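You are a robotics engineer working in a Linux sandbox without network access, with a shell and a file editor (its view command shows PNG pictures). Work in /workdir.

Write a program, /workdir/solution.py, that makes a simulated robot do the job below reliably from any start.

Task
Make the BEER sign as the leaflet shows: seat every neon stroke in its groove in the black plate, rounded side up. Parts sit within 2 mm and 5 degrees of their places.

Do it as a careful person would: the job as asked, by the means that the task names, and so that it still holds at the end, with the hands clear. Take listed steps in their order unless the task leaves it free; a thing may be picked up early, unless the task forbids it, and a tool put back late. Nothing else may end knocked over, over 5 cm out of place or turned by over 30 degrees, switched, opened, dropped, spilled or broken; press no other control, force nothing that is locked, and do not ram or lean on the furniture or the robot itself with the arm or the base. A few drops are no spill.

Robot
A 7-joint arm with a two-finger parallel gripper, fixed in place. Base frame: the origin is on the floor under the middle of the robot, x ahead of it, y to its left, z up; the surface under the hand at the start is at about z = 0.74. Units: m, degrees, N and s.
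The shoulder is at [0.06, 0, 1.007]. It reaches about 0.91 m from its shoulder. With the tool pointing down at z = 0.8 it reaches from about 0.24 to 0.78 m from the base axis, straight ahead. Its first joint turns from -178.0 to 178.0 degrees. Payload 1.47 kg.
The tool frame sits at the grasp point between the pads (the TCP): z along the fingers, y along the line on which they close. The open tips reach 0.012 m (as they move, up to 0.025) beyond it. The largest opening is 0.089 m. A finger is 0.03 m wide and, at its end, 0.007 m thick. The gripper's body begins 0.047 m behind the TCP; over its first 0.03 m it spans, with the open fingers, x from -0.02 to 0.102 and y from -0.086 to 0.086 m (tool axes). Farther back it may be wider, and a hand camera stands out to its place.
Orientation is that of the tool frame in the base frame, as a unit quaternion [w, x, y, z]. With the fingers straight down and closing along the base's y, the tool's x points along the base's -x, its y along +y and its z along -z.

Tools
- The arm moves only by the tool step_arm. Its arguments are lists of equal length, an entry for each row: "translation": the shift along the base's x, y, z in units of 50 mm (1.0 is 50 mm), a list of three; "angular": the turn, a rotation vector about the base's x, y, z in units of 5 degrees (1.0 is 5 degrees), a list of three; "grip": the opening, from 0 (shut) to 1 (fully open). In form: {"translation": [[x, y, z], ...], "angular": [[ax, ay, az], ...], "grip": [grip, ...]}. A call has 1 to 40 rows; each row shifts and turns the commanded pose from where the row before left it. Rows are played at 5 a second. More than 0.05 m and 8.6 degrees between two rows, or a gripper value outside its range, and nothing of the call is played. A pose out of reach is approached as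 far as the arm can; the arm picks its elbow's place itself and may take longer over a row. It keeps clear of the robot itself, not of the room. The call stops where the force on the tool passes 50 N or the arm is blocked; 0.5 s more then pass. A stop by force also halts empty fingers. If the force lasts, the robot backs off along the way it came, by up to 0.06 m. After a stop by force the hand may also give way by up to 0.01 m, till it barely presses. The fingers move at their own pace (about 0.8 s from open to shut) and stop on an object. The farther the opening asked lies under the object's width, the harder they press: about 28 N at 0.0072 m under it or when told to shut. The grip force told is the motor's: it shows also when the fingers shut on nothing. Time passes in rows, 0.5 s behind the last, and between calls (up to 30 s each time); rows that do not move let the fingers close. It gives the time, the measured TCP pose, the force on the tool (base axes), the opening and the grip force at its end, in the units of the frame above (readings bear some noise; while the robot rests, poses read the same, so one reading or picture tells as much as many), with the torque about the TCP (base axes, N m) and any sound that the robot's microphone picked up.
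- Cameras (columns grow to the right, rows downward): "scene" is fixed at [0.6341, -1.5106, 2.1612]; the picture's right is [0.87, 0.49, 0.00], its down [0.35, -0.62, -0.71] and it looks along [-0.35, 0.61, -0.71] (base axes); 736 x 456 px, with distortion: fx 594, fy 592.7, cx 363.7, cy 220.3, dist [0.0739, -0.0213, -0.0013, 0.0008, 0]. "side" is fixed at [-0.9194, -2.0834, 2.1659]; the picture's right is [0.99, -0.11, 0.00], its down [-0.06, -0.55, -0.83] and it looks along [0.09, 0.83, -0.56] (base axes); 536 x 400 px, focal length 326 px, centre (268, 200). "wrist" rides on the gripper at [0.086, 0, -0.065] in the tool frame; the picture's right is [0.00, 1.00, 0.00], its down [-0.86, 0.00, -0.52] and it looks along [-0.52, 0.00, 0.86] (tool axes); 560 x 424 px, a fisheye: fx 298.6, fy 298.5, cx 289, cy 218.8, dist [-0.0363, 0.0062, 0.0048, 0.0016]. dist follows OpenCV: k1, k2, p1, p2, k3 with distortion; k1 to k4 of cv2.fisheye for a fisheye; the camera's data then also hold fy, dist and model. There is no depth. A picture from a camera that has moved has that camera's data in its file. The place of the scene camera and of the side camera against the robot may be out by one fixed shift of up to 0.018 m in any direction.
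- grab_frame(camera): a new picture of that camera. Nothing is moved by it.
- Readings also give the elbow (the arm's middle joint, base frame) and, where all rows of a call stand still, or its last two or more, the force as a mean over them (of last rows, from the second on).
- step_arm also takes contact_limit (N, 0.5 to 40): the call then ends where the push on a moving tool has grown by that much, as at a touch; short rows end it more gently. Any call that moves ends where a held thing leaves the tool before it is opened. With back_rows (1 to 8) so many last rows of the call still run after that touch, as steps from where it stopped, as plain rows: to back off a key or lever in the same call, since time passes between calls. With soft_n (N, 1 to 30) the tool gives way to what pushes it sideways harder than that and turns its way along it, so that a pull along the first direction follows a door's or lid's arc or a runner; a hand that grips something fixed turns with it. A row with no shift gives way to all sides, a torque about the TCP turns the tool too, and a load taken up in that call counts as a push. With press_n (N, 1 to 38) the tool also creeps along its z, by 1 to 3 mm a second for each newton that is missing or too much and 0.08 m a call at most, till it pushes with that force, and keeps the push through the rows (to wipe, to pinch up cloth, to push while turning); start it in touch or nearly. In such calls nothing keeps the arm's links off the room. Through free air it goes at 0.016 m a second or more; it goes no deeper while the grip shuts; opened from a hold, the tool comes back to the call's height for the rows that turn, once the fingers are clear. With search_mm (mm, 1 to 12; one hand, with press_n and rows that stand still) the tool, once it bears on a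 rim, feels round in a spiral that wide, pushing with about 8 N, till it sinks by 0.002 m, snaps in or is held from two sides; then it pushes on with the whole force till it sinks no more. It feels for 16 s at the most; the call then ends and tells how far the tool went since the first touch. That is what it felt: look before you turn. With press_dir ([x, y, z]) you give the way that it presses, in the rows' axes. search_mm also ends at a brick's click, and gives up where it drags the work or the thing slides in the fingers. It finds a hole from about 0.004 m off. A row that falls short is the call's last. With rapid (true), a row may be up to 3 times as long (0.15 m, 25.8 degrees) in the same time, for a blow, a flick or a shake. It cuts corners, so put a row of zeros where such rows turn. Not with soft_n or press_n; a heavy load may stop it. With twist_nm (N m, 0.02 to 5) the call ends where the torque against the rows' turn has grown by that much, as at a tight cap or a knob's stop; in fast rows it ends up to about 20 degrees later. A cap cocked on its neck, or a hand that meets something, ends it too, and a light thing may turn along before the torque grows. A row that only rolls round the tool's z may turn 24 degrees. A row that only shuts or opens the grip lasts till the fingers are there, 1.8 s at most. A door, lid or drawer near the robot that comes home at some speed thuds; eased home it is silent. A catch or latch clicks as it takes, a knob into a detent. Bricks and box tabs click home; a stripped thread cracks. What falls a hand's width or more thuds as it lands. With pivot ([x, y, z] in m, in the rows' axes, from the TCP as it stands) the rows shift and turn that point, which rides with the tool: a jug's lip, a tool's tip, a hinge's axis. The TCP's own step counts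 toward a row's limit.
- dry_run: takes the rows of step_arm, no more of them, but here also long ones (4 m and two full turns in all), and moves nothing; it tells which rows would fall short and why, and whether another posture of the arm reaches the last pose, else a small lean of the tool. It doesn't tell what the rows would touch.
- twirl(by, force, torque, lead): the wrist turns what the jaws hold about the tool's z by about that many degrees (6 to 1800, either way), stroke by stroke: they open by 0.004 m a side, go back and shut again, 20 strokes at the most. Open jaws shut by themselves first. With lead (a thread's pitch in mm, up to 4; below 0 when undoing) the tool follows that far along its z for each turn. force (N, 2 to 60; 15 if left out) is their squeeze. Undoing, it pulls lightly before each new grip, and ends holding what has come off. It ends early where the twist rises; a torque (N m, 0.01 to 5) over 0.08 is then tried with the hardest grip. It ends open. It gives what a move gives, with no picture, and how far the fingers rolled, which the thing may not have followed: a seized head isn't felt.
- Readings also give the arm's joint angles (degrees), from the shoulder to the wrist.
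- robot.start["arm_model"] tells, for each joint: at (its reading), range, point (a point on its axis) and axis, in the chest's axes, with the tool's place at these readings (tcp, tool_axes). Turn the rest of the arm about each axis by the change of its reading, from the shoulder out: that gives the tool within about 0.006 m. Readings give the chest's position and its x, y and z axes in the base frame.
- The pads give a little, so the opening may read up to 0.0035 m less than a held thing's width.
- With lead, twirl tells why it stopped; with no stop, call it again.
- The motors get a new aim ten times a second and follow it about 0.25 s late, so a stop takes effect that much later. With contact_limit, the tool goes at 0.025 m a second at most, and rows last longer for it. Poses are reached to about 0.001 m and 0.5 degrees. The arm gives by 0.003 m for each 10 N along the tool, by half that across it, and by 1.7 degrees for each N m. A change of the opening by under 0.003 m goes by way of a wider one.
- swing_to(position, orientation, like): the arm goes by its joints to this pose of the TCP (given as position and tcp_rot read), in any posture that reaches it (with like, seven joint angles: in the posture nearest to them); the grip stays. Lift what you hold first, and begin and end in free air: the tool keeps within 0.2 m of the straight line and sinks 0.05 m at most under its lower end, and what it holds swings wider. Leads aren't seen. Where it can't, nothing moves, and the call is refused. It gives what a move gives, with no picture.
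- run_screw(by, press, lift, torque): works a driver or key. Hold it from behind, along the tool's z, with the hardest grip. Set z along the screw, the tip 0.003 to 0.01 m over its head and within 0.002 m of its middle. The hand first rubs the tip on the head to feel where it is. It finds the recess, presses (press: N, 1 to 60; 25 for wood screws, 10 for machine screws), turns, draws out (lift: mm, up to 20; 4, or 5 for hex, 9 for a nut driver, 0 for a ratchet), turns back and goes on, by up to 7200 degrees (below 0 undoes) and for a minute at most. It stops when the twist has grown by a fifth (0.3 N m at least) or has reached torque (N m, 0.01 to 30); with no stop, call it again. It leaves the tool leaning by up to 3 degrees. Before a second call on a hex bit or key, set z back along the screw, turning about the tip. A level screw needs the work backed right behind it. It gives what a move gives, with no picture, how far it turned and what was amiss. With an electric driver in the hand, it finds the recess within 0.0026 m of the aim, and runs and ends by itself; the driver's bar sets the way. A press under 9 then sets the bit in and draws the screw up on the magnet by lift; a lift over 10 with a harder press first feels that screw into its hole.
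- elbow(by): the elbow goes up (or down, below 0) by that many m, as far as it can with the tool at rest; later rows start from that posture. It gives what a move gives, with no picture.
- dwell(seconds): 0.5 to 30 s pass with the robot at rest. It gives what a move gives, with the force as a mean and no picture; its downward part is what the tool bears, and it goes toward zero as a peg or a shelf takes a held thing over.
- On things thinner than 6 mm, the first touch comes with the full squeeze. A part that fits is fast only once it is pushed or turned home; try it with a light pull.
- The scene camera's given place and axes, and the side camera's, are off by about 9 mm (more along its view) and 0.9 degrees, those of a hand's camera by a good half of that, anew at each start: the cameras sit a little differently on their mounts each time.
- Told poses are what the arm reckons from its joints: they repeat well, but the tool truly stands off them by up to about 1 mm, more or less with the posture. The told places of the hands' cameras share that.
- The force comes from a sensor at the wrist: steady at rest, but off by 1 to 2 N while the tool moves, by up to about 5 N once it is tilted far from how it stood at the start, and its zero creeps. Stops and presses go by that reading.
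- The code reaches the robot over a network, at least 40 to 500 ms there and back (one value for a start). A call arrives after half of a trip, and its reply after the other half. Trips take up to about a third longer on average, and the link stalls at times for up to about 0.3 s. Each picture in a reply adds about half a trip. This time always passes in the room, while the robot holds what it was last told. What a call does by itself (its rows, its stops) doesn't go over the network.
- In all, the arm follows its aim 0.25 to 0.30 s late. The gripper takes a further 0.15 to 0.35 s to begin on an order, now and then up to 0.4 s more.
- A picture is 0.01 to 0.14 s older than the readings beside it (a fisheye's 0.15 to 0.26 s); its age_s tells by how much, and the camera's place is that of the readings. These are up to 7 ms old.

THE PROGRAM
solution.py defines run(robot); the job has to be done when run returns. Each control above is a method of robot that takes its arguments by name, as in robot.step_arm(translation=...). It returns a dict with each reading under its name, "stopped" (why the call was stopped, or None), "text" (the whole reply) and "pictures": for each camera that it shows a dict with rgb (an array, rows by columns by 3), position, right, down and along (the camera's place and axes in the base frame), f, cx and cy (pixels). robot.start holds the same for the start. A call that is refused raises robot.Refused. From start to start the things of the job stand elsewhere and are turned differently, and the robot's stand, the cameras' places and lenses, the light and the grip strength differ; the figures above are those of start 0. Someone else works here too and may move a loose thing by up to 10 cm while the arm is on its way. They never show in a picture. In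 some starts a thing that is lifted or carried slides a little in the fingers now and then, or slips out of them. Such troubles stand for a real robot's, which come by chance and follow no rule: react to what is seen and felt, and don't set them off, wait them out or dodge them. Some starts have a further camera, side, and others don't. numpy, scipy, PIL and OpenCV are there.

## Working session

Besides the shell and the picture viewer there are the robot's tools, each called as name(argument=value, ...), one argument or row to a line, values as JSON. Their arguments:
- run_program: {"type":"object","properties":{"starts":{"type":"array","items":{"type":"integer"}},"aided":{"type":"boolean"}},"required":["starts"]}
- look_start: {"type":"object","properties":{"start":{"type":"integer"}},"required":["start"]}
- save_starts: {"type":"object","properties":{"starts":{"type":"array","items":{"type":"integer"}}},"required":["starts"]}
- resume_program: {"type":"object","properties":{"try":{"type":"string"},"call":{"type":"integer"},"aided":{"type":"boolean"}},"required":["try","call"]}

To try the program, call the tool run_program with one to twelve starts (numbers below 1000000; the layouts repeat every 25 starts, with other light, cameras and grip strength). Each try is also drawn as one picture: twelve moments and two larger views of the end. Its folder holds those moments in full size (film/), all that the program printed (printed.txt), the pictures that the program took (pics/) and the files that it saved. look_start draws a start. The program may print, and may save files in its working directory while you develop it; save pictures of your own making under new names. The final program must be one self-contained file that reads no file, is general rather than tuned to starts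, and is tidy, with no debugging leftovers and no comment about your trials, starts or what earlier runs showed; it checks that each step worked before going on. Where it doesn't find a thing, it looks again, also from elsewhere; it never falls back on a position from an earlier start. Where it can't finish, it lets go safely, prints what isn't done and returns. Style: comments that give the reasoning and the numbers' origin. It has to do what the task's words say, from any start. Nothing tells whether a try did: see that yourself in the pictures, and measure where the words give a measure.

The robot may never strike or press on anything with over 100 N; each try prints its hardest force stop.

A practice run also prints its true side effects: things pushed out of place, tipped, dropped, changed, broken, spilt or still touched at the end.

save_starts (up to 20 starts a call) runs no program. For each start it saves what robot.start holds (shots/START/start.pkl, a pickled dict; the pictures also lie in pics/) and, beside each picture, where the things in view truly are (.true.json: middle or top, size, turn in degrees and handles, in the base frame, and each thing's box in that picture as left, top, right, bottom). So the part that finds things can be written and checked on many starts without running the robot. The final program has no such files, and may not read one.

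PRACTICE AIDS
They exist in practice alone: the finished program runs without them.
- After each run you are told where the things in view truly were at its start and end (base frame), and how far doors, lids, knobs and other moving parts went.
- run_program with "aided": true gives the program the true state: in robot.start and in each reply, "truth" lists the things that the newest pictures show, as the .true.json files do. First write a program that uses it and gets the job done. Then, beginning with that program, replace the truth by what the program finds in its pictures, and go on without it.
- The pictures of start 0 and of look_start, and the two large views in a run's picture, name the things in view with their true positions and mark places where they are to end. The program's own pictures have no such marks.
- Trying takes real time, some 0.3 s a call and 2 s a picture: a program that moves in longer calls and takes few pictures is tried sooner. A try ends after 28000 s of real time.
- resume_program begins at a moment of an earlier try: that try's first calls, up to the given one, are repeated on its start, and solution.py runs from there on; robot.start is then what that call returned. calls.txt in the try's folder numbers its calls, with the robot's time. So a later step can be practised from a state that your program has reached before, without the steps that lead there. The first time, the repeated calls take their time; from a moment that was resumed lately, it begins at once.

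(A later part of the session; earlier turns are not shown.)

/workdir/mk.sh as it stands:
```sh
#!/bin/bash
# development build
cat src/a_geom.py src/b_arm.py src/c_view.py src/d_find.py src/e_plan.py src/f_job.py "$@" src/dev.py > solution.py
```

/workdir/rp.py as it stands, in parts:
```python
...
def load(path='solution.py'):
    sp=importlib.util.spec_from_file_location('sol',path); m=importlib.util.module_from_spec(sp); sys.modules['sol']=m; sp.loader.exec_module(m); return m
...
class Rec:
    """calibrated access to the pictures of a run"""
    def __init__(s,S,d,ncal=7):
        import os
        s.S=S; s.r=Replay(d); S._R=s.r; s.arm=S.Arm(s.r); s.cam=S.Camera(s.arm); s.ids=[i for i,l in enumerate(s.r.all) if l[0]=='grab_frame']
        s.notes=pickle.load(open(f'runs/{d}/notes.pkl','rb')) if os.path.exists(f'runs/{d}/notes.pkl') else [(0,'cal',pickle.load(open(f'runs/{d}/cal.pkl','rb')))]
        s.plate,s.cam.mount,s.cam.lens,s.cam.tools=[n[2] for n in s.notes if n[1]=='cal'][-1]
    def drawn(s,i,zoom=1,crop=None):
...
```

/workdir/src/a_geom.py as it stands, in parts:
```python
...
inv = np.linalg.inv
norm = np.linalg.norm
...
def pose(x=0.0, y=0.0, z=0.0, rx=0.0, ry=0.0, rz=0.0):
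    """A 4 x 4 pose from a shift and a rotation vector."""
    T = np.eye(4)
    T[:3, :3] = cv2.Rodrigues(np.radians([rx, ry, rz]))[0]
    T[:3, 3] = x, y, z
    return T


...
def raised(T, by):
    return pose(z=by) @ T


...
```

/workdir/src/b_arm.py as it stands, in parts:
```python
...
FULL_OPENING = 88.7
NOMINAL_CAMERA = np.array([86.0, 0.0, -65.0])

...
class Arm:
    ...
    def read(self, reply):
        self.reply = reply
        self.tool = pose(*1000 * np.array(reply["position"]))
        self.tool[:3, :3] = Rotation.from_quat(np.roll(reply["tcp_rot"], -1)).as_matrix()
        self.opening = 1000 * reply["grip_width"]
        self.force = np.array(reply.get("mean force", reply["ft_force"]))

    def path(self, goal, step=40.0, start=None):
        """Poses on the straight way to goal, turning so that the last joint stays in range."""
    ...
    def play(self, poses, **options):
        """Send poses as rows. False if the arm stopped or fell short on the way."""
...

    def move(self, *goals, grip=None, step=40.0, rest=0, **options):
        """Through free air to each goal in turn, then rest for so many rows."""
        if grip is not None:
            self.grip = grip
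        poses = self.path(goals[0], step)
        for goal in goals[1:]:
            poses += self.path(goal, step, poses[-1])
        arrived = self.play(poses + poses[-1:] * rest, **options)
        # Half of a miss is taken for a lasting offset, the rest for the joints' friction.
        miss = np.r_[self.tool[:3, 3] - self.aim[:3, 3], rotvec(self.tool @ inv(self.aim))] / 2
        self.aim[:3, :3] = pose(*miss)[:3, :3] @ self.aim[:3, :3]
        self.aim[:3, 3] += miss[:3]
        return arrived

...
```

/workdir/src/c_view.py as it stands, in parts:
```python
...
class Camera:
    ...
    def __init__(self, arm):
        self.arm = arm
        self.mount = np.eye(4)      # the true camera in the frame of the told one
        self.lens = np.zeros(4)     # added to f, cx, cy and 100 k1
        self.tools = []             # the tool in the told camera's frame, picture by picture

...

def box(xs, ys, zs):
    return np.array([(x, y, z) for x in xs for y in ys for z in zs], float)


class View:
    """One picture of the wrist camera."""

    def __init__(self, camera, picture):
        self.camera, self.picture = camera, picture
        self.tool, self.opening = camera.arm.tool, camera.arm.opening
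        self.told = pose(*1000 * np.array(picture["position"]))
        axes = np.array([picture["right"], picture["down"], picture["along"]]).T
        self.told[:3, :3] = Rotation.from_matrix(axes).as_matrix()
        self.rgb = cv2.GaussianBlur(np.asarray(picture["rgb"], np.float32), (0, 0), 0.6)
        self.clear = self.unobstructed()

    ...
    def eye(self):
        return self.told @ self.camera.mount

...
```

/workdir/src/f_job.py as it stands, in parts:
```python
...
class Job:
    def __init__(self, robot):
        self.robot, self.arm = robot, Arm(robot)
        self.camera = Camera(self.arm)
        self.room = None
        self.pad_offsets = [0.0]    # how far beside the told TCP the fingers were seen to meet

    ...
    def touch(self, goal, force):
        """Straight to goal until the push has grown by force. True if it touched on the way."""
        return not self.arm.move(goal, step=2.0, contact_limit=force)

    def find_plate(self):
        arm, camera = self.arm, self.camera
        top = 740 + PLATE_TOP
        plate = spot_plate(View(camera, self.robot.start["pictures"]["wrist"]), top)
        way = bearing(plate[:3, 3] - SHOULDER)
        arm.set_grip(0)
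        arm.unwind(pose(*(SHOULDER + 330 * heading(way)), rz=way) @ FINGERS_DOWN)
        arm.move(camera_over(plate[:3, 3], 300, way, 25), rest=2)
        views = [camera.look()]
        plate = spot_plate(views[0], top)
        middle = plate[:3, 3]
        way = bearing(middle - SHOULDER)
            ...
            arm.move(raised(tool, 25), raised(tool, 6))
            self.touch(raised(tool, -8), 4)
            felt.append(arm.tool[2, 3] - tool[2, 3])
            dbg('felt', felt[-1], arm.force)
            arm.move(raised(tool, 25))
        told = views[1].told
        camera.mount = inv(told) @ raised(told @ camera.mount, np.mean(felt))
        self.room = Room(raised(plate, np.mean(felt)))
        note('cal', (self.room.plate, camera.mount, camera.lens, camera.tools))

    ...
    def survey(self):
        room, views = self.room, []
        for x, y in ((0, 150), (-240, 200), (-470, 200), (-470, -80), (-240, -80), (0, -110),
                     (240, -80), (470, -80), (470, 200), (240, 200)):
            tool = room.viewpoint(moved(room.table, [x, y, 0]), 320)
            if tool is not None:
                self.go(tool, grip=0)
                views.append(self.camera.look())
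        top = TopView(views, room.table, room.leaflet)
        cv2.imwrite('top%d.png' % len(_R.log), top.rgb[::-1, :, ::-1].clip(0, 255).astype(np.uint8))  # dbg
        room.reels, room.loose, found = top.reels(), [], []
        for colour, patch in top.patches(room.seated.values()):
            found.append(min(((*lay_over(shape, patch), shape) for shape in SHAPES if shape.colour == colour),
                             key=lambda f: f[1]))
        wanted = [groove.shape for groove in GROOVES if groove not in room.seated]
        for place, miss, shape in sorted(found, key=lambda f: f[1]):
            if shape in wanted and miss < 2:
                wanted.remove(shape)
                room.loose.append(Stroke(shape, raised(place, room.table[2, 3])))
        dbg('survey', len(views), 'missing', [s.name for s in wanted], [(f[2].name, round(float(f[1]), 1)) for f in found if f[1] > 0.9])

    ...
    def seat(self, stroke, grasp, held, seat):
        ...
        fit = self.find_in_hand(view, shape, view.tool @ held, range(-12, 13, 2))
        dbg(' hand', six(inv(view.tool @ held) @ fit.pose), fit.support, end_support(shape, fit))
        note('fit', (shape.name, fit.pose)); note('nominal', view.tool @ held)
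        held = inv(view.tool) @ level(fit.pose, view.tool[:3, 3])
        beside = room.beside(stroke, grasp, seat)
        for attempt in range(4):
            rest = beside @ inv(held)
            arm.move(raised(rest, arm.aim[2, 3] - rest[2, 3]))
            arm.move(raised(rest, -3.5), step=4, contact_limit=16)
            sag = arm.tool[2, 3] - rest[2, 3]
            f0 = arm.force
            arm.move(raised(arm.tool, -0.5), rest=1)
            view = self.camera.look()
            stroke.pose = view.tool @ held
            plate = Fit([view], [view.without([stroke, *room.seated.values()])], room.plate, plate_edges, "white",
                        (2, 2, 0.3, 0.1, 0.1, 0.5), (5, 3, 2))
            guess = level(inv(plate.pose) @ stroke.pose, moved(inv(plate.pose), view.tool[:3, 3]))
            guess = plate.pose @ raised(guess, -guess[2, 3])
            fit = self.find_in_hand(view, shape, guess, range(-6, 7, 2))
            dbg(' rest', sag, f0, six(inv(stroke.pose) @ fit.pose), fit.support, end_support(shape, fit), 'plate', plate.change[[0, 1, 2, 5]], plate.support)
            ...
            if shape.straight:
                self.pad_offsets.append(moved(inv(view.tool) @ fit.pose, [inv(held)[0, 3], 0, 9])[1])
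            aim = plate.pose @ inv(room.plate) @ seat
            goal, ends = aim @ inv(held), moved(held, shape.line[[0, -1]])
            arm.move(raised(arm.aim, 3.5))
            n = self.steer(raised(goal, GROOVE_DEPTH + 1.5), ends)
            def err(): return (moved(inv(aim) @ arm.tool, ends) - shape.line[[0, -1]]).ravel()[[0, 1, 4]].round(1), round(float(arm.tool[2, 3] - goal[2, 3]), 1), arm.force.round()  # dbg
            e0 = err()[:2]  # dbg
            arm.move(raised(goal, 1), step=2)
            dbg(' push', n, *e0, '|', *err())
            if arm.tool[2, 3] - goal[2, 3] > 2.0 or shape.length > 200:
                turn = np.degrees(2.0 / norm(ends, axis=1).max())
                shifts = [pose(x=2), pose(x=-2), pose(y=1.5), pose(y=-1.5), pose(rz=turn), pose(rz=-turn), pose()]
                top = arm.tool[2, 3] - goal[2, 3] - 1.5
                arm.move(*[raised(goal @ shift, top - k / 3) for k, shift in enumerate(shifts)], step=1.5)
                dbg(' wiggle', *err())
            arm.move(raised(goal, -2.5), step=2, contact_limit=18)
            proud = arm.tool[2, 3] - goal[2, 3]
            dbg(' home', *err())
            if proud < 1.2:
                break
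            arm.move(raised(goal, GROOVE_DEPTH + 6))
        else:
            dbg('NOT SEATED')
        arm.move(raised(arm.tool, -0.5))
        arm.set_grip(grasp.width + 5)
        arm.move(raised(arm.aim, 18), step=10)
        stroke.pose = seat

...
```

```bash
cd /workdir && ./lg 009_start6 | cut -c1-220 | head -190; ls runs/009_start6; cat t11.py
```

```text
[16] cal [445.16 347.45 751.35 -0.09 -0.05 -44.92] 0.88 [2.15 -1.64 2.12 -0.32 0.41 -0.09] [-0.19 0.45 0.54 -0.07]
[18] felt 0.88 [-0.2 -0.3 0.7]
[21] felt 0.67 [-0.2 0 0.4]
[24] leaflet 36.9 [3.39 230.1 0 0.06 0.08 2]
[44] survey 10 missing ['line'] [('bar', 1.6), ('line', 2.2), ('arc', 33.1)]
[44] upright of the B cost 0.03 at [-257 101] lean [0 -0] twist 24
[46] look [-0.83 -0.86 0.24 -0.12] 0.99 1.0
[49] grip 7.9 8.0 [-0.33 -0.78 1.11 0.02 -0.36 -0.05]
[52] hand [-0.33 -0.94 0 0.32 0.1 -0] 0.92 1.0
[56] rest 0.28 [-1.5 -2.2 6.9] [0.13 -0.04 -0.28 0.23 0.12 -0.05] 0.82 0.69 plate [-0.05 0.49 0.55 0.04] 0.85
[59] push 0 [0.1 -0.3 -0.3] 5.5 | [0.2 0.4 0.4] 0.4 [0 0 -0]
[60] home [-0.1 0.2 0.2] -0.5 [-2 -2 5]
[69] press [-0.08 -0.25]
[69] upright of the first E cost 0.17 at [-504 -47] lean [0 -0] twist 54
[71] look [-1.49 -0.15 0.17 -0] 1.0 1.0
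[74] grip 7.9 8.0 [0.37 0.25 0.51 0.04 -0.11 0.19]
[77] hand [0.02 -0.5 0 0.31 -0.03 -0] 0.86 1.0
[81] rest -0.12 [-1.9 -2.1 7.1] [0.02 -0.06 0.06 0.1 -0.07 -0.01] 0.83 0.77 plate [-0.04 0.21 0.18 0.04] 0.88
[86] push 2 [-0.2 0.3 0.2] 6.3 | [-0.3 0 -0.1] 0.4 [0 0 0]
[87] home [-0.5 0 -0.1] -0.1 [0 0 3]
[96] press [-0.38 -0.25]
[96] upright of the second E cost 0.19 at [-332 27] lean [0 -0] twist -57
[98] look [-0.31 -0.65 0.01 -0.13] 0.98 0.83
[101] grip 7.9 8.0 [-0.35 0.51 0.61 -0.05 -0.1 0.07]
[104] hand [-0.27 0.11 0.01 0.24 0.02 -0.02] 0.84 1.0
[108] rest -0.01 [-2.2 -1.7 6.9] [0.04 0.03 0.07 -0.18 0.05 -0.03] 0.83 0.77 plate [0.21 0.28 0.01 -0.02] 0.9
[111] push 0 [0.2 0 -0.1] 5.3 | [-0.1 0.2 0.1] 0.9 [0 0 0]
[112] home [0.5 -0.2 0.4] 0.0 [-2 -2 6]
[121] press [-0.45 -0.49]
[121] upright of the R cost 0.3 at [-423 74] lean [0 -0] twist -71
[123] look [-0.43 -0.83 -0.42 -0.08] 0.96 0.67
[126] grip 7.9 8.0 [-0.28 -0.21 0.91 -0.06 -0.22 0.29]
[129] hand [-0.45 0.08 0 -0.03 -0.01 -0.02] 0.87 1.0
[133] rest -0.11 [-2.2 -1.5 6.1] [-0.01 0.01 -0.02 -0.22 -0.11 -0.03] 0.86 0.69 plate [0.12 -0.02 0.13 -0.07] 0.88
[138] push 2 [-0.2 0.2 0.4] 6.6 | [-0.2 0.2 -0.4] 1.1 [0 0 -0]
[139] home [0 -0.3 -0.2] -0.2 [-2 -1 4]
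[148] press [-0.56 -0.59]
[148] upper bow of the B cost 0.09 at [-414 -27] lean [0 -0] twist 39
[150] look [-0.32 0.59 1.22 0.09] 0.86 0.89
[153] grip 42.7 43.0 [0.65 0.42 0.56 0 0 -0.3]
[156] hand [0.25 -0.04 0 0.01 -0.01 0.04] 0.81 0.11
[160] rest 0.08 [-1.1 -2.1 5.7] [-0.1 -0.03 0.01 0 0.29 0.19] 0.91 0.67 plate [-0.1 0.36 -0.03 -0.03] 0.97
[167] push 4 [0 0.4 0.4] 6.8 | [-0.1 0.3 0.3] 5.2 [-2 -3 8]
[168] wiggle [-0.4 1.8 1.8] 5.0 [-1 -1 10]
[169] home [-0.4 1.9 1.9] 4.8 [-2 -4 18]
[174] rest -1.28 [-12.9 -6.7 13.8] [0.39 -0.07 1.37 0.61 0.04 -0.3] 0.85 0.38 plate [0.5 1.08 0.14 -0.36] 0.94
[181] push 4 [0.1 0.2 0.2] 6.3 | [0.2 0.3 0.3] 5.9 [-3 -4 10]
[182] wiggle [-0.2 1.3 1.3] 5.7 [-2 -3 10]
[183] home [-0.2 1.8 1.8] 5.4 [-4 -7 20]
[188] rest -0.51 [-12.3 -6 15.6] [-0.2 0 0.63 0.18 0.3 0.01] 0.8 0.22 plate [0.59 1.57 0 -0.39] 0.94
[195] push 4 [0.5 0.2 0.2] 6.0 | [0.5 0.5 0.5] 5.8 [-1 -4 8]
[196] wiggle [1.3 0.5 0.5] 2.2 [0 -3 5]
[197] home [1.4 0.5 0.5] 2.0 [-2 -7 12]
[202] rest 0.96 [-1.4 -1 7.8] [-0.43 0.08 -0.71 -0.04 -0.28 0.05] 0.88 0.25 plate [0.13 0.76 -0.23 -0.18] 0.97
[206] push 1 [-0.3 0.1 0.1] 5.1 | [0.9 0.4 0.4] 1.7 [1 0 2]
[207] home [1.1 0.4 0.4] 1.5 [0 -4 9]
[208] NOT SEATED
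[217] press [4.66 4.9]
[217] lower bow of the B cost 11.64 at [-326 166] lean [16 1] twist -26
[219] look [-0.49 0.4 -1.41 -0.05] 0.92 1.0
[222] grip 42.7 43.0 [-0.31 0.37 -0.3 -0.16 -0.05 -0.12]
[228] lower bow of the B cost 1.29 at [-198 80] lean [0 -0] twist -70
[230] look [0.46 2.06 -0.02 -0.14] 0.7 0.78
[233] grip 10.8 10.7 [-0.15 0.31 -0.25 0 0.01 0.18]
[236] hand [0.85 0.4 0.02 0.05 0.01 -0.11] 0.57 0.53
[240] rest -0.16 [-1.6 -2.2 5.6] [-0.32 -0.15 0.51 0.04 0.01 0.29] 0.69 0.56 plate [-0.83 -0.01 0.27 0.24] 0.79
[244] push 1 [0.4 -0.1 -0.1] 5.9 | [0.6 -0.4 -0.4] 4.9 [-3 -4 9]
[245] wiggle [0.4 -1 -1] 3.9 [-4 -5 10]
[246] home [0.1 -1.2 -1.2] -0.7 [-2 -2 2]
[255] press [-0.09 -0.15]
[255] bow of the R cost 13.27 at [363 196] lean [25 -21] twist -34
[257] look [0.05 0.77 -1.01 0.25] 0.92 1.0
[260] grip 42.7 43.0 [0.02 -0.93 0.43 0.09 -0.05 0.1]
[266] bow of the R cost 0.25 at [198 80] lean [0 0] twist 65
[268] look [-3.12 3.14 0.85 0.04] 0.13 0.0
[268] SETBACK the stroke is not where it was
[290] survey 10 missing ['bow', 'line'] [('bar', 1.4), ('bar', 1.9), ('line', 26.5), ('line', 43.6), ('arc', 33.0)]
[290] SETBACK no stroke for it can be taken
[312] survey 10 missing ['bow', 'line'] [('bar', 5.7), ('bar', 3.9), ('line', 26.2), ('line', 43.6), ('arc', 33.9)]
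[312] leg of the R cost 1.0 at [312 128] lean [0 -0] twist 5
[314] look [-0.49 -0.72 0.06 -0.04] 0.94 0.92
[317] grip 7.9 8.0 [-0.28 -0.39 0.81 -0.11 -0.01 0.17]
[320] hand [-8.45 0.2 -0.01 0.08 -0.03 -0.02] 0.76 0.17
[324] rest -0.23 [-3.1 -1.8 6.5] [7.55 0.04 0.08 -0.2 -0.33 0.04] 0.84 0.0 plate [-0.63 -0.41 -0.01 0.2] 0.86
[327] push 0 [0.1 -0.3 -0.4] 5.6 | [0.1 -0.6 -0.2] -0.0 [0 0 -0]
[328] home [-0.1 -0.2 -0.2] -0.4 [-2 -1 4]
[334] press [-0.29]
[334] top bar of the first E cost 0.01 at [507 -164] lean [0 0] twist -9
[336] look [-0.38 -1.14 -0.17 0.03] 0.97 0.85
[339] grip 7.9 8.0 [-0.17 -0.36 -1.19 0.12 0.23 0.12]
[342] hand [-0.89 -0.12 0.02 -0.89 -0.02 -0.02] 0.6 0.17
[346] rest -0.1 [-2.3 -2.7 7.3] [-0.01 -0.01 0.21 -1.75 -0.28 0.03] 0.94 0.95 plate [-0.86 -0.03 0.28 0.19] 0.84
[352] push 3 [-0.4 0.1 0.2] 6.1 | [-0.2 0.5 0.6] 5.0 [-1 -2 6]
[353] wiggle [-0.5 1.4 1.6] 4.8 [-1 -1 7]
[354] home [-0.5 1.8 2] 4.7 [-4 -3 17]
[359] rest -4.38 [-6.5 -6.9 4.8] [-3.86 0.3 3.96 0.32 0.23 -0.03] 0.68 0.52 plate [0.9 0.05 -1.06 1.68] 0.34
[367] push 5 [0 1 0.9] 7.4 | [0.1 0.9 0.9] 4.7 [-1 2 9]
[368] wiggle [0.2 0.7 0.8] 4.6 [0 2 10]
[369] home [0.2 0.8 0.9] 4.5 [-4 -2 21]
[374] rest -1.35 [-10.5 -9.4 17.5] [0.55 0.02 0.17 -0.51 -0.22 0.02] 0.58 0.0 plate [1.48 2.02 -0.72 0.28] 0.4
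[380] push 3 [0.3 0.2 0.2] 5.1 | [0.3 0.3 0.3] 4.7 [-2 1 9]
[381] wiggle [0.2 0.3 0.2] 4.6 [-1 0 11]
[382] home [0.6 0.7 0.6] 4.5 [-4 -4 21]
[387] rest -0.55 [1.8 2.7 0.1] [-0.68 0.7 0.58 1.07 0.39 -0.05] 0.59 0.0 plate [-1.92 -0.75 -0.29 0.95] 0.28
[392] push 2 [0.1 0.1 -0] 7.6 | [-0.4 0.1 0.2] 4.7 [2 -1 8]
[393] wiggle [-0.4 0.3 0.3] 4.6 [0 -2 11]
[394] home [-0.4 0.6 0.6] 4.5 [-3 -5 21]
[395] NOT SEATED
[401] press [-0.31]
[401] middle bar of the first E cost 0.02 at [209 -149] lean [0 0] twist 19
[403] look [-0.06 -0.57 -0.08 -0.05] 0.98 0.92
[406] grip 7.9 8.0 [-0.34 0.18 0.11 -0.22 0.24 -0.06]
[409] hand [-0.97 0 0 -0.12 -0.01 0] 0.68 0.0
[413] rest -0.17 [-1.1 -1.5 5.8] [0.01 0.04 0.15 -0.03 -0.36 0.04] 0.72 0.62 plate [1.77 0.8 0.2 1.07] 0.91
[418] push 2 [-0.3 -0.1 -0.2] 6.5 | [-0.1 -0.5 -0.2] 4.2 [-2 -2 6]
[419] wiggle [0.1 -1.2 -1.2] -0.2 [-1 -3 4]
[420] home [-0.1 -1.2 -1.1] -0.3 [-3 -4 7]
[426] press [-0.25]
[426] bottom bar of the first E cost 0.1 at [328 -165] lean [0 0] twist 41
[428] look [1.66 -1.01 -0.42 0.05] 0.95 0.77
[431] grip 7.9 8.0 [0.04 0.05 -0.09 -0.29 -0.13 -0.14]
[434] hand [-1.72 0.08 0 0.32 0.01 0] 0.77 0.17
[438] rest -0.51 [-1.8 -2.3 6.5] [-0.39 -0.25 0.49 -1.24 -0.23 0.03] 0.9 0.86 plate [1.72 0.8 0.22 1.08] 0.82
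[441] push 0 [0 0.2 0.1] 5.6 | [-0.1 0.3 0.3] 4.9 [-3 -2 8]
[442] wiggle [-0.2 2.3 2.5] 4.8 [-2 -2 10]
[443] home [-0.2 2.7 2.8] 4.7 [-2 -2 19]
[448] rest -0.11 [-0.8 -2.8 12.2] [-0.54 0.33 0.57 0.25 0.15 0.01] 0.86 0.81 plate [0.36 -3.23 0.72 0.11] 0.59
[452] push 1 [0.1 0 -0.2] 4.8 | [-0.2 0.2 0.2] 4.8 [-2 -2 10]
[453] wiggle [-0.6 1.7 2.3] 4.7 [-1 -3 14]
[454] home [-0.6 2.1 2.2] 4.6 [-3 -5 23]
[459] rest 0.45 [-2.6 -4.1 16.7] [-0.04 0 0.14 -0.39 0.11 0.05] 0.83 0.76 plate [0.42 -3.25 0.55 0.09] 0.6
[464] push 2 [-0.1 0.2 0.1] 5.3 | [0.1 0.7 0.6] 5.2 [-4 -4 13]
[465] wiggle [0 2.7 2.9] 5.1 [-1 -1 12]
[466] home [0 3.2 3.2] 5.0 [-3 -4 23]
[471] rest 0.48 [0.6 0.3 14.8] [-0.03 0.4 0.08 0.94 0.02 0.06] 0.74 0.62 plate [0.51 -3.34 0.59 0.12] 0.59
[478] push 4 [-0.5 0 -0] 5.6 | [-0.1 0.7 0.7] 4.7 [-3 -3 10]
[479] wiggle [-0.2 2.3 2.3] 4.8 [-1 -1 10]
[480] home [-0.1 2.7 2.7] 4.7 [-3 -3 21]
[481] NOT SEATED
[487] press [-0.1]
[487] top bar of the second E cost 0.1 at [330 -27] lean [0 -0] twist -42
[489] look [-0.08 0.29 0.02 -0.04] 1.0 1.0
[492] grip 7.9 8.0 [-0.11 0.29 0.01 0.05 0.15 0.36]
[495] hand [-0.18 -0.03 -0.02 -1.26 0.02 -0.08] 0.89 0.78
[499] rest -0.08 [-2.3 -1.3 6] [0.14 -0.03 0.16 -1.58 0.01 -0.12] 0.92 0.88 plate [0.98 -4.03 0 1.18] 0.85
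[504] push 2 [-0.1 0.1 0] 6.5 | [0 0.2 0.2] 5.2 [-3 -2 7]
[505] wiggle [0 0.9 1.1] 5.1 [-2 -2 9]
[506] home [0.3 1.5 1.3] 4.7 [-5 -4 17]
[511] rest -0.48 [-5.8 -4.4 13.7] [0.08 -0.11 0.36 -0.62 0.36 0] 0.96 0.94 plate [1.19 -3.69 -0.14 1.27] 0.85
[515] push 1 [0 -0.4 -0.3] 5.3 | [0.1 -0.2 -0.4] 5.1 [-3 -2 11]
[516] wiggle [0.1 1.2 1.2] 4.8 [-3 -2 13]
[517] home [1.2 0.4 0.2] -0.2 [-3 -3 15]
[523] press [-0.21]
[523] middle bar of the second E cost 0.33 at [268 -127] lean [0 0] twist 75
[525] look [0.25 -0.27 0.1 -0.07] 0.97 0.85
[528] grip 7.9 8.0 [-0.35 0.11 0.01 -0.03 0.16 0.12]
[531] hand [-1.88 0.03 -0.01 0.71 -0.03 -0.01] 0.83 0.7
[535] rest -0.03 [-2.2 -1.3 5.8] [0.15 0.03 -0.01 -0.03 -0.16 -0] 0.86 0.33 plate [0.92 -3.42 -0.01 1.25] 0.94
[539] push 1 [0.1 0.2 0.2] 6.2 | [-0.1 0.1 0.2] 4.9 [-3 -2 7]
[540] wiggle [0 -1.5 -1.4] 4.9 [-3 -2 11]
[541] home [-0.1 -1.8 -1.9] 4.8 [-5 -4 19]
[546] rest -0.13 [-5.8 -5 12.9] [0.04 0.1 0.12 0.42 -0.19 0] 0.86 0.5 plate [0.73 -3.39 -0.12 1.24] 0.95
[552] push 3 [0 -0.2 -0.1] 5.3 | [-0.1 -0.8 -0.6] 5.0 [-3 -3 9]
[553] wiggle [-0.4 -1.5 -1.5] 5.1 [-2 -1 10]
[554] home [-0.4 -1.8 -2] 4.9 [-5 -4 20]
[559] rest -0.18 [-7 -5.6 14.6] [0.04 0.02 0.2 0.53 -0.48 0.02] 0.73 0.0 plate [0.86 -3.29 0.1 1.25] 0.94
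[565] push 3 [0.2 0.3 0.3] 5.2 | [0.2 -0.1 -0.1] 4.8 [-2 -2 7]
[566] wiggle [0.2 -2.3 -2] 4.9 [-2 -1 9]
[567] home [0.2 -2.4 -2.4] 4.8 [-4 -3 18]
[572] rest -0.13 [-4.4 -4.9 12.4] [0.05 -0.04 0.05 0.58 -0.39 0] 0.73 0.0 plate [1 -3.35 0.11 1.26] 0.95
[576] push 1 [0.2 0.3 0.3] 5.2 | [0.3 -0.2 -0.1] 4.7 [-3 -3 11]
[577] wiggle [-0.2 -1.7 -1.7] 4.8 [-2 -2 12]
[578] home [-0.3 -2 -2] 4.7 [-5 -3 21]
[579] NOT SEATED
[585] press [4.74]
[585] bottom bar of the second E cost 13.33 at [277 221] lean [-12 -29] twist 46
[587] look [0.24 -0.15 -0.57 0.1] 1.0 1.0
[590] grip 7.9 8.0 [-0.18 0.45 -0.34 -0.01 0.15 -0.15]
[596] bottom bar of the second E cost 0.15 at [198 128] lean [0 0] twist 50
[598] look [-1.52 3.02 5.51 -0.12] 0.68 0.31
[600] SETBACK the fingers met something
[622] survey 10 missing ['bow', 'line'] [('leg', 2.7), ('bar', 1.4), ('bar', 1.8), ('line', 14.8), ('line', 53.6), ('arc', 33.7)]
[622] bottom bar of the second E cost 0.07 at [209 127] lean [0 0] twist 35
[624] look [0.18 -2.26 -3.2 -0.02] 0.73 0.0
[626] SETBACK the fingers met something
[648] survey 10 missing ['line'] [('bar', 2.6), ('leg', 1.6), ('bow', 1.1), ('line', 20.4), ('line', 52.9), ('arc', 34.5)]
[648] upper blue line cost 0.38 at [-37 172] lean [0 -0] twist -81
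[650] look [1.66 -0.2 0.05 0.26] 1.0 1.0
[653] grip 7.9 8.0 [0.59 0.41 0.7 0.31 -0.13 -0.36]
[656] hand [-0.57 -0.17 -0.05 0.3 -0.06 0.1] 1.0 1.0
calls.txt
film
film.png
notes.pkl
pics
printed.txt
rec.pkl
solution.py
top291.png
top313.png
top45.png
top623.png
top649.png
top697.png
top719.png
top741.png
top815.png
from rp import *
S=load(); globals().update({k:v for k,v in vars(S).items() if not k.startswith('__')})
for d in ('009_start0','009_start7'):
    R=Rec(S,d)
    for i in R.ids[:9]+R.ids[18:70:5]:
        v=R.view(i); T=R.arm.tool; print(i,(inv(T)@v.told)[:3,3],round(R.arm.opening),round(split(T)[0]),T[:3,3].round(),R.arm.force.round())
```

View /workdir/start0/pics/000_scene.png

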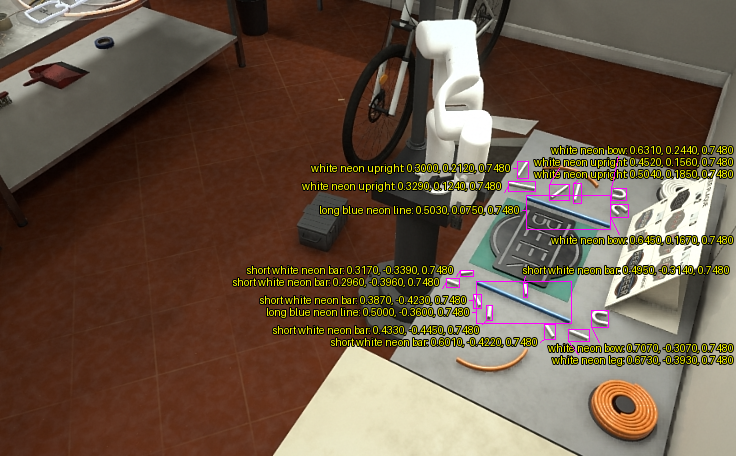

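View /workdir/runs/009_start6/top45.png

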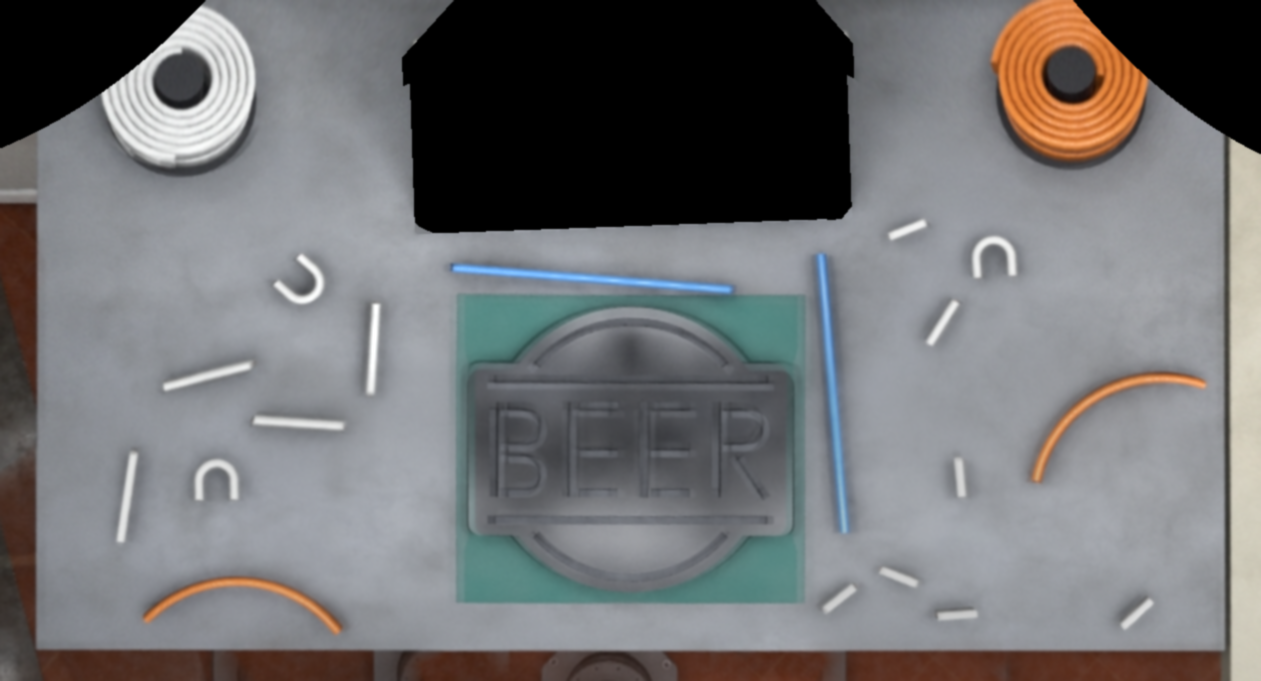

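```bash
cd /workdir; python3 t11.py
```

```text
4 [ 86.71  -2.   -64.57] 0 -17 [ 411. -106.  956.] [ 1. -0.  0.]
6 [ 86.47  -1.82 -64.68] 0 -16 [ 406. -100.  827.] [ 0. -0. -0.]
8 [ 85.06  -0.03 -65.34] 0 -106 [474. -66. 876.] [-0. -0.  0.]
10 [ 84.61   0.3  -64.8 ] 0 -126 [487. -78. 817.] [0. 0. 0.]
12 [ 87.72   0.09 -63.75] 0 74 [ 445. -164.  878.] [0. 0. 0.]
14 [ 87.87   0.67 -64.85] 0 94 [ 462. -162.  818.] [ 0. -0. -0.]
16 [ 87.77  -0.58 -65.04] 0 44 [ 467. -108.  902.] [0. 0. 1.]
24 [ 86.74  -1.93 -64.64] 0 -12 [ 575. -106.  975.] [0. 0. 0.]
26 [ 86.85  -1.96 -64.61] 0 -12 [ 545. -104.  975.] [-0. -0.  0.]
46 [ 87.3   -1.23 -64.7 ] 17 11 [329. 125. 816.] [-0.  0.  0.]
83 [ 87.2   -1.61 -64.72] 8 0 [462. -50. 783.] [-2. -0.  6.]
134 [ 87.02  -1.72 -64.12] 8 0 [ 461. -208.  800.] [ 0. -0.  0.]
175 [ 84.8   -0.64 -64.5 ] 43 -90 [489.  -9. 780.] [-7.  5. 12.]
235 [ 84.74  -0.93 -64.33] 10 -83 [412. -11. 782.] [-2. -0.  6.]
287 [ 87.13  -1.83 -64.48] 17 1 [ 660. -393.  816.] [-0. -0. -0.]
327 [ 84.51  -0.35 -64.82] 8 -90 [500. -82. 800.] [ 0. -0. -0.]
381 [ 85.83  -1.81 -64.82] 17 -44 [ 385. -420.  816.] [-0. -1.  0.]
414 [ 84.61  -0.49 -64.72] 8 -90 [411. -82. 782.] [-1.  1.  7.]
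456 [ 84.88  -0.36 -64.46] 8 -90 [ 461. -156.  800.] [ 0. -0. -0.]
494 [ 87.11  -1.75 -64.7 ] 17 0 [554.  77. 816.] [ 1. -0.  0.]
4 [ 84.78  -0.15 -65.27] 0 48 [371. 342. 957.] [1. 0. 0.]
6 [ 84.4   -0.13 -64.95] 0 48 [373. 339. 827.] [ 0. -0. -0.]
8 [ 86.07   1.81 -64.7 ] 0 -43 [372. 414. 877.] [ 0.  0. -0.]
10 [ 86.81   1.78 -64.71] 0 -63 [389. 421. 817.] [ 0.  0. -0.]
12 [ 86.34  -1.86 -64.57] 0 137 [446. 347. 878.] [ 1. -0. -0.]
14 [ 87.53  -1.58 -64.87] 0 157 [452. 363. 818.] [ 1.  0. -0.]
16 [ 85.71  -1.92 -64.29] 0 107 [407. 390. 902.] [ 0. -0.  0.]
24 [ 84.6   -0.13 -65.12] 0 46 [492. 459. 975.] [ 0.  0. -0.]
26 [ 84.4   -0.17 -65.11] 0 47 [471. 438. 975.] [ 0. -0. -0.]
46 [ 84.63  -0.03 -64.18] 17 41 [294. 671. 816.] [ 0.  0. -0.]
84 [ 84.53  -0.26 -64.48] 8 45 [362. 431. 783.] [-0. -1.  4.]
133 [ 84.5   -0.4  -64.41] 8 45 [471. 318. 800.] [ 0. -0. -0.]
177 [ 86.46   1.87 -64.7 ] 10 -52 [369. 488. 783.] [-1. -2.  6.]
234 [ 84.79  -0.25 -65.87] 17 45 [343. 730. 805.] [ 0.  0. -0.]
278 [ 84.72  -0.99 -64.57] 8 79 [476. 279. 801.] [ 0.  0. -0.]
319 [ 85.46   1.65 -64.57] 17 -21 [739. 236. 817.] [ 0.  0. -0.]
369 [ 86.53  -2.28 -64.65] 8 135 [396. 409. 780.] [-1. -2.  7.]
416 [ 86.43   1.59 -64.5 ] 8 -46 [465. 382. 799.] [-0.  0. -1.]
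456 [ 85.45   1.35 -64.2 ] 17 -37 [786. 119. 815.] [0. 0. 0.]
495 [ 86.35  -1.41 -64.66] 8 135 [422. 464. 801.] [ 0.  0. -1.]
```

```bash
cd /workdir && cat > t12.py <<'E'
from rp import *
S=load(); globals().update({k:v for k,v in vars(S).items() if not k.startswith('__')})
for d in ('009_start0','009_start4','009_start6','009_start7'):
    R=Rec(S,d); Ts=[];Cs=[]
    for i in R.ids:
        j=i
        while R.r.all[j][0] in('grab_frame','dry_run') or isinstance(R.r.all[j][2],str): j-=1
        R.arm.read(R.r.all[j][2]); p=R.r.all[i][2]['pictures']['wrist']
        C=pose(*1000*np.array(p['position'])); C[:3,:3]=Rotation.from_matrix(np.array([p['right'],p['down'],p['along']]).T).as_matrix()
        Ts.append(R.arm.tool);Cs.append(C)
    if d=='009_start0': print({k:v for k,v in R.r.all[R.ids[3]][2].items() if k!='pictures'}, {k:v for k,v in p.items() if k!='rgb'})
    Ts=np.array(Ts);Cs=np.array(Cs)
    rel=Rotation.from_matrix(Cs[:,:3,:3].transpose(0,2,1)@Ts[:,:3,:3]); m=rel.mean()
    print(d,'rel',m.inv().as_matrix().round(4).tolist(),'noise deg',(m.inv()*rel).as_rotvec(degrees=True).std(0).round(3))
    Rt=Cs[:,:3,:3]@m.as_matrix()
    dlt=Cs[:,:3,3]-Ts[:,:3,3]
    A=np.concatenate([np.c_[r,np.eye(3)] for r in Rt]); x=np.linalg.lstsq(A,dlt.ravel(),rcond=None)[0]
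    res=(dlt.ravel()-A@x).reshape(-1,3); print('  free',x,res.std(0),np.median(abs(res),0),abs(res).max(0))
    s=dlt-Rt@NOMINAL_CAMERA; print('  nominal',s.mean(0),norm(s.mean(0)),s.std(0))
E
python3 t12.py
```

```text
{'stopped': None, 'text': 'taken', 'taken': '', 'truth': [{'name': 'white neon upright', 'centre': [0.329, 0.124, 0.748], 'size': [0.09, 0.008, 0.016], 'yaw': -169.0, 'tilt': 0, 'foot_top_z': [0.74, 0.756]}, {'name': 'white neon upright', 'centre': [0.504, 0.185, 0.748], 'size': [0.09, 0.008, 0.016], 'yaw': -83.0, 'tilt': 0, 'foot_top_z': [0.74, 0.756]}, {'name': 'white neon upright', 'centre': [0.3, 0.212, 0.748], 'size': [0.09, 0.008, 0.016], 'yaw': 88.0, 'tilt': 0, 'foot_top_z': [0.74, 0.756]}, {'name': 'white neon upright', 'centre': [0.452, 0.156, 0.748], 'size': [0.09, 0.008, 0.016], 'yaw': -110.0, 'tilt': 0, 'foot_top_z': [0.74, 0.756]}, {'name': 'white neon bow', 'centre': [0.645, 0.167, 0.748], 'size': [0.041, 0.043, 0.016], 'yaw': 147.0, 'tilt': 0, 'foot_top_z': [0.74, 0.756]}, {'name': 'white neon bow', 'centre': [0.631, 0.244, 0.748], 'size': [0.041, 0.043, 0.016], 'yaw': 7.0, 'tilt': 0, 'foot_top_z': [0.74, 0.756]}, {'name': 'white neon bow', 'centre': [0.707, -0.307, 0.748], 'size': [0.041, 0.043, 0.016], 'yaw': -164.0, 'tilt': 0, 'foot_top_z': [0.74, 0.756]}, {'name': 'short white neon bar', 'centre': [0.433, -0.445, 0.748], 'size': [0.038, 0.008, 0.016], 'yaw': 106.0, 'tilt': 0, 'foot_top_z': [0.74, 0.756]}, {'name': 'short white neon bar', 'centre': [0.601, -0.422, 0.748], 'size': [0.038, 0.008, 0.016], 'yaw': -44.0, 'tilt': 0, 'foot_top_z': [0.74, 0.756]}, {'name': 'short white neon bar', 'centre': [0.387, -0.423, 0.748], 'size': [0.038, 0.008, 0.016], 'yaw': 136.0, 'tilt': 0, 'foot_top_z': [0.74, 0.756]}, {'name': 'short white neon bar',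 'centre': [0.495, -0.314, 0.748], 'size': [0.038, 0.008, 0.016], 'yaw': -65.0, 'tilt': 0, 'foot_top_z': [0.74, 0.756]}, {'name': 'short white neon bar', 'centre': [0.317, -0.339, 0.748], 'size': [0.038, 0.008, 0.016], 'yaw': 41.0, 'tilt': 0, 'foot_top_z': [0.74, 0.756]}, {'name': 'short white neon bar', 'centre': [0.296, -0.396, 0.748], 'size': [0.038, 0.008, 0.016], 'yaw': 2.0, 'tilt': 0, 'foot_top_z': [0.74, 0.756]}, {'name': 'white neon leg', 'centre': [0.673, -0.393, 0.748], 'size': [0.05, 0.008, 0.016], 'yaw': -179.0, 'tilt': 0, 'foot_top_z': [0.74, 0.756]}, {'name': 'long blue neon line', 'centre': [0.503, 0.075, 0.748], 'size': [0.28, 0.008, 0.016], 'yaw': 0.0, 'tilt': 0, 'foot_top_z': [0.74, 0.756]}, {'name': 'long blue neon line', 'centre': [0.5, -0.36, 0.748], 'size': [0.28, 0.008, 0.016], 'yaw': 0.0, 'tilt': 0, 'foot_top_z': [0.74, 0.756]}]} {'position': array([ 0.46, -0.12,  1.05]), 'right': array([-0.28, -0.96,  0.  ]), 'down': array([-0.92,  0.27,  0.28]), 'along': array([-0.27,  0.08, -0.96]), 'f': 298.6, 'cx': 289.0, 'cy': 218.8, 'fy': 298.5, 'dist': array([-0.04,  0.01,  0.  ,  0.  ]), 'model': 'fisheye', 'age_s': 0.201}
009_start0 rel [[-0.0008, -0.8561, -0.5168], [1.0, -0.0007, -0.0003], [-0.0001, -0.5168, 0.8561]] noise deg [0.05 0.04 0.06]
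  free [ 86.33  -0.01 -64.56   0.71   1.58   0.07] [0.17 0.17 0.16] [0.11 0.13 0.12] [0.57 0.43 0.46]
  nominal [ 0.85  1.44 -0.35] 1.707203697650248 [0.25 0.28 0.17]
009_start4 rel [[0.0004, -0.8558, -0.5173], [1.0, 0.0007, -0.0004], [0.0008, -0.5173, 0.8558]] noise deg [0.06 0.07 0.07]
  free [ 86.29   0.06 -64.91  -1.39  -0.19  -0.28] [0.17 0.21 0.23] [0.11 0.14 0.15] [0.56 0.63 1.02]
  nominal [-1.23 -0.21 -0.33] 1.2938307743223483 [0.24 0.29 0.23]
009_start6 rel [[-0.0008, -0.8556, -0.5177], [1.0, -0.0013, 0.0006], [-0.0012, -0.5177, 0.8556]] noise deg [0.08 0.07 0.05]
  free [ 86.38  -0.07 -64.88  -0.45   1.37  -0.27] [0.19 0.21 0.23] [0.11 0.13 0.15] [0.8  0.57 0.76]
  nominal [-0.3   1.57 -0.32] 1.6257417087558839 [0.31 0.28 0.24]
009_start7 rel [[-0.0006, -0.8558, -0.5174], [1.0, -0.0007, 0.0001], [-0.0005, -0.5174, 0.8558]] noise deg [0.07 0.06 0.05]
  free [ 86.34  -0.08 -64.78  -1.35  -1.22  -0.16] [0.16 0.17 0.2 ] [0.11 0.1  0.13] [0.42 0.48 0.57]
  nominal [-1.3  -1.07 -0.35] 1.7218014548395784 [0.31 0.26 0.21]
```

```bash
cd /workdir && python3 - <<'E'
import re
def sub(f,a,b):
    s=open(f).read(); assert s.count(a)==1,(f,a,s.count(a)); open(f,'w').write(s.replace(a,b))
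sub('src/b_arm.py','NOMINAL_CAMERA = np.array([86.0, 0.0, -65.0])','NOMINAL_CAMERA = np.array([86.3, 0.0, -64.8])     # its told place in the tool frame')
sub('src/b_arm.py','''    def move(self, *goals, grip=None, step=40.0, rest=0, **options):
        """Through free air to each goal in turn, then rest for so many rows."""
        if grip is not None:
            self.grip = grip
        poses = self.path(goals[0], step)
        for goal in goals[1:]:
            poses += self.path(goal, step, poses[-1])
        arrived = self.play(poses + poses[-1:] * rest, **options)
''','''    def push(self, *goals, step=2.0, rest=0, **options):
        """Aim at each goal in turn, then rest for so many rows. In touch, 1 of miss makes about 3 N."""
        poses = self.path(goals[0], step)
        for goal in goals[1:]:
            poses += self.path(goal, step, poses[-1])
        return self.play(poses + poses[-1:] * rest, **options)

    def move(self, *goals, grip=None, step=40.0, rest=0):
        """The same through free air, where a miss tells how far the aim has strayed."""
        if grip is not None:
            self.grip = grip
        arrived = self.push(*goals, step=step, rest=rest)
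''')
s=open('src/c_view.py').read()
a=s.index('        self.tools = []'); b=s.index('def box(')
s=s[:a]+'''        self.turns, self.shifts = [], []

    def look(self):
        return self.view(self.arm.robot.grab_frame(camera="wrist")["pictures"]["wrist"])

    def view(self, picture):
        """The picture with its place, in the frame of the arm's readings.

        The told camera has a digit more than the tool's reading, so both poses are taken from it,
        less the steady turn and shift (1 to 2 in the base frame) that lie between the two.
        """
        told = pose(*1000 * np.array(picture["position"]))
        told[:3, :3] = Rotation.from_matrix(np.c_[picture["right"], picture["down"], picture["along"]]).as_matrix()
        self.turns.append(told[:3, :3].T @ self.arm.tool[:3, :3])
        turn = Rotation.from_matrix(np.array(self.turns)).mean().as_rotvec(degrees=True)
        tool = told @ pose(0, 0, 0, *turn) @ pose(*-NOMINAL_CAMERA)
        self.shifts.append(self.arm.tool[:3, 3] - tool[:3, 3])
        shift = pose(*np.median(self.shifts, axis=0))
        return View(self, picture, shift @ told, shift @ tool)


'''+s[b:]
open('src/c_view.py','w').write(s)
sub('src/c_view.py','''    def __init__(self, camera, picture):
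        self.camera, self.picture = camera, picture
        self.tool, self.opening = camera.arm.tool, camera.arm.opening
        self.told = pose(*1000 * np.array(picture["position"]))
        axes = np.array([picture["right"], picture["down"], picture["along"]]).T
        self.told[:3, :3] = Rotation.from_matrix(axes).as_matrix()
''','''    def __init__(self, camera, picture, told, tool):
        self.camera, self.picture = camera, picture
        self.told, self.tool, self.opening = told, tool, camera.arm.opening
''')
f='src/f_job.py'
sub(f,'View(camera, self.robot.start["pictures"]["wrist"])','camera.view(self.robot.start["pictures"]["wrist"])')
sub(f,'camera.lens, camera.tools))','camera.lens, None))')
sub(f,'self.arm.move(goal, step=2.0, contact_limit=force)','self.arm.push(goal, contact_limit=force)')
sub(f,'arm.move(raised(rest, -3.5), step=4, contact_limit=16)','arm.push(raised(rest, -3), step=4, contact_limit=14)')
sub(f,'arm.move(raised(arm.tool, -0.5), rest=1)','arm.push(raised(arm.aim, arm.tool[2, 3] - arm.aim[2, 3] - 0.5), rest=1)')
sub(f,'arm.move(raised(goal, 1), step=2)','arm.push(raised(goal, 2))')
sub(f,'''            if arm.tool[2, 3] - goal[2, 3] > 2.0 or shape.length > 200:''','''            if arm.tool[2, 3] - goal[2, 3] > 3.5:''')
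sub(f,'arm.move(*[raised(goal @ shift, top - k / 3) for k, shift in enumerate(shifts)], step=1.5)','arm.push(*[raised(goal @ shift, top - k / 6) for k, shift in enumerate(shifts)], step=1.5)')
sub(f,'arm.move(raised(goal, -2.5), step=2, contact_limit=18)','arm.push(raised(goal, -3), contact_limit=12 if arm.tool[2, 3] - goal[2, 3] < 3.5 else 4)')
sub(f,'''        arm.move(raised(arm.tool, -0.5))
''','''        arm.push(raised(arm.tool, -0.5))
''')
sub(f,'if shape in wanted and miss < 2:','if shape in wanted and miss < 2.6:')
sub('rp.py','''s.plate,s.cam.mount,s.cam.lens,s.cam.tools=[n[2] for n in s.notes if n[1]=='cal'][-1]''','''s.plate,s.cam.mount,s.cam.lens,old=[n[2] for n in s.notes if n[1]=='cal'][-1]
        vs=[s.view(i) for i in s.ids[:9]]
        s.fix=S.pose(*np.median(s.cam.shifts,0)) if old is not None else np.eye(4); s.plate=s.fix@s.plate''')
E
./mk.sh; python3 -c "
from rp import *
S=load(); R=Rec(S,'009_start6'); print(R.fix[:3,3])"
```

```text
[ 0.63 -1.4   0.22]
```

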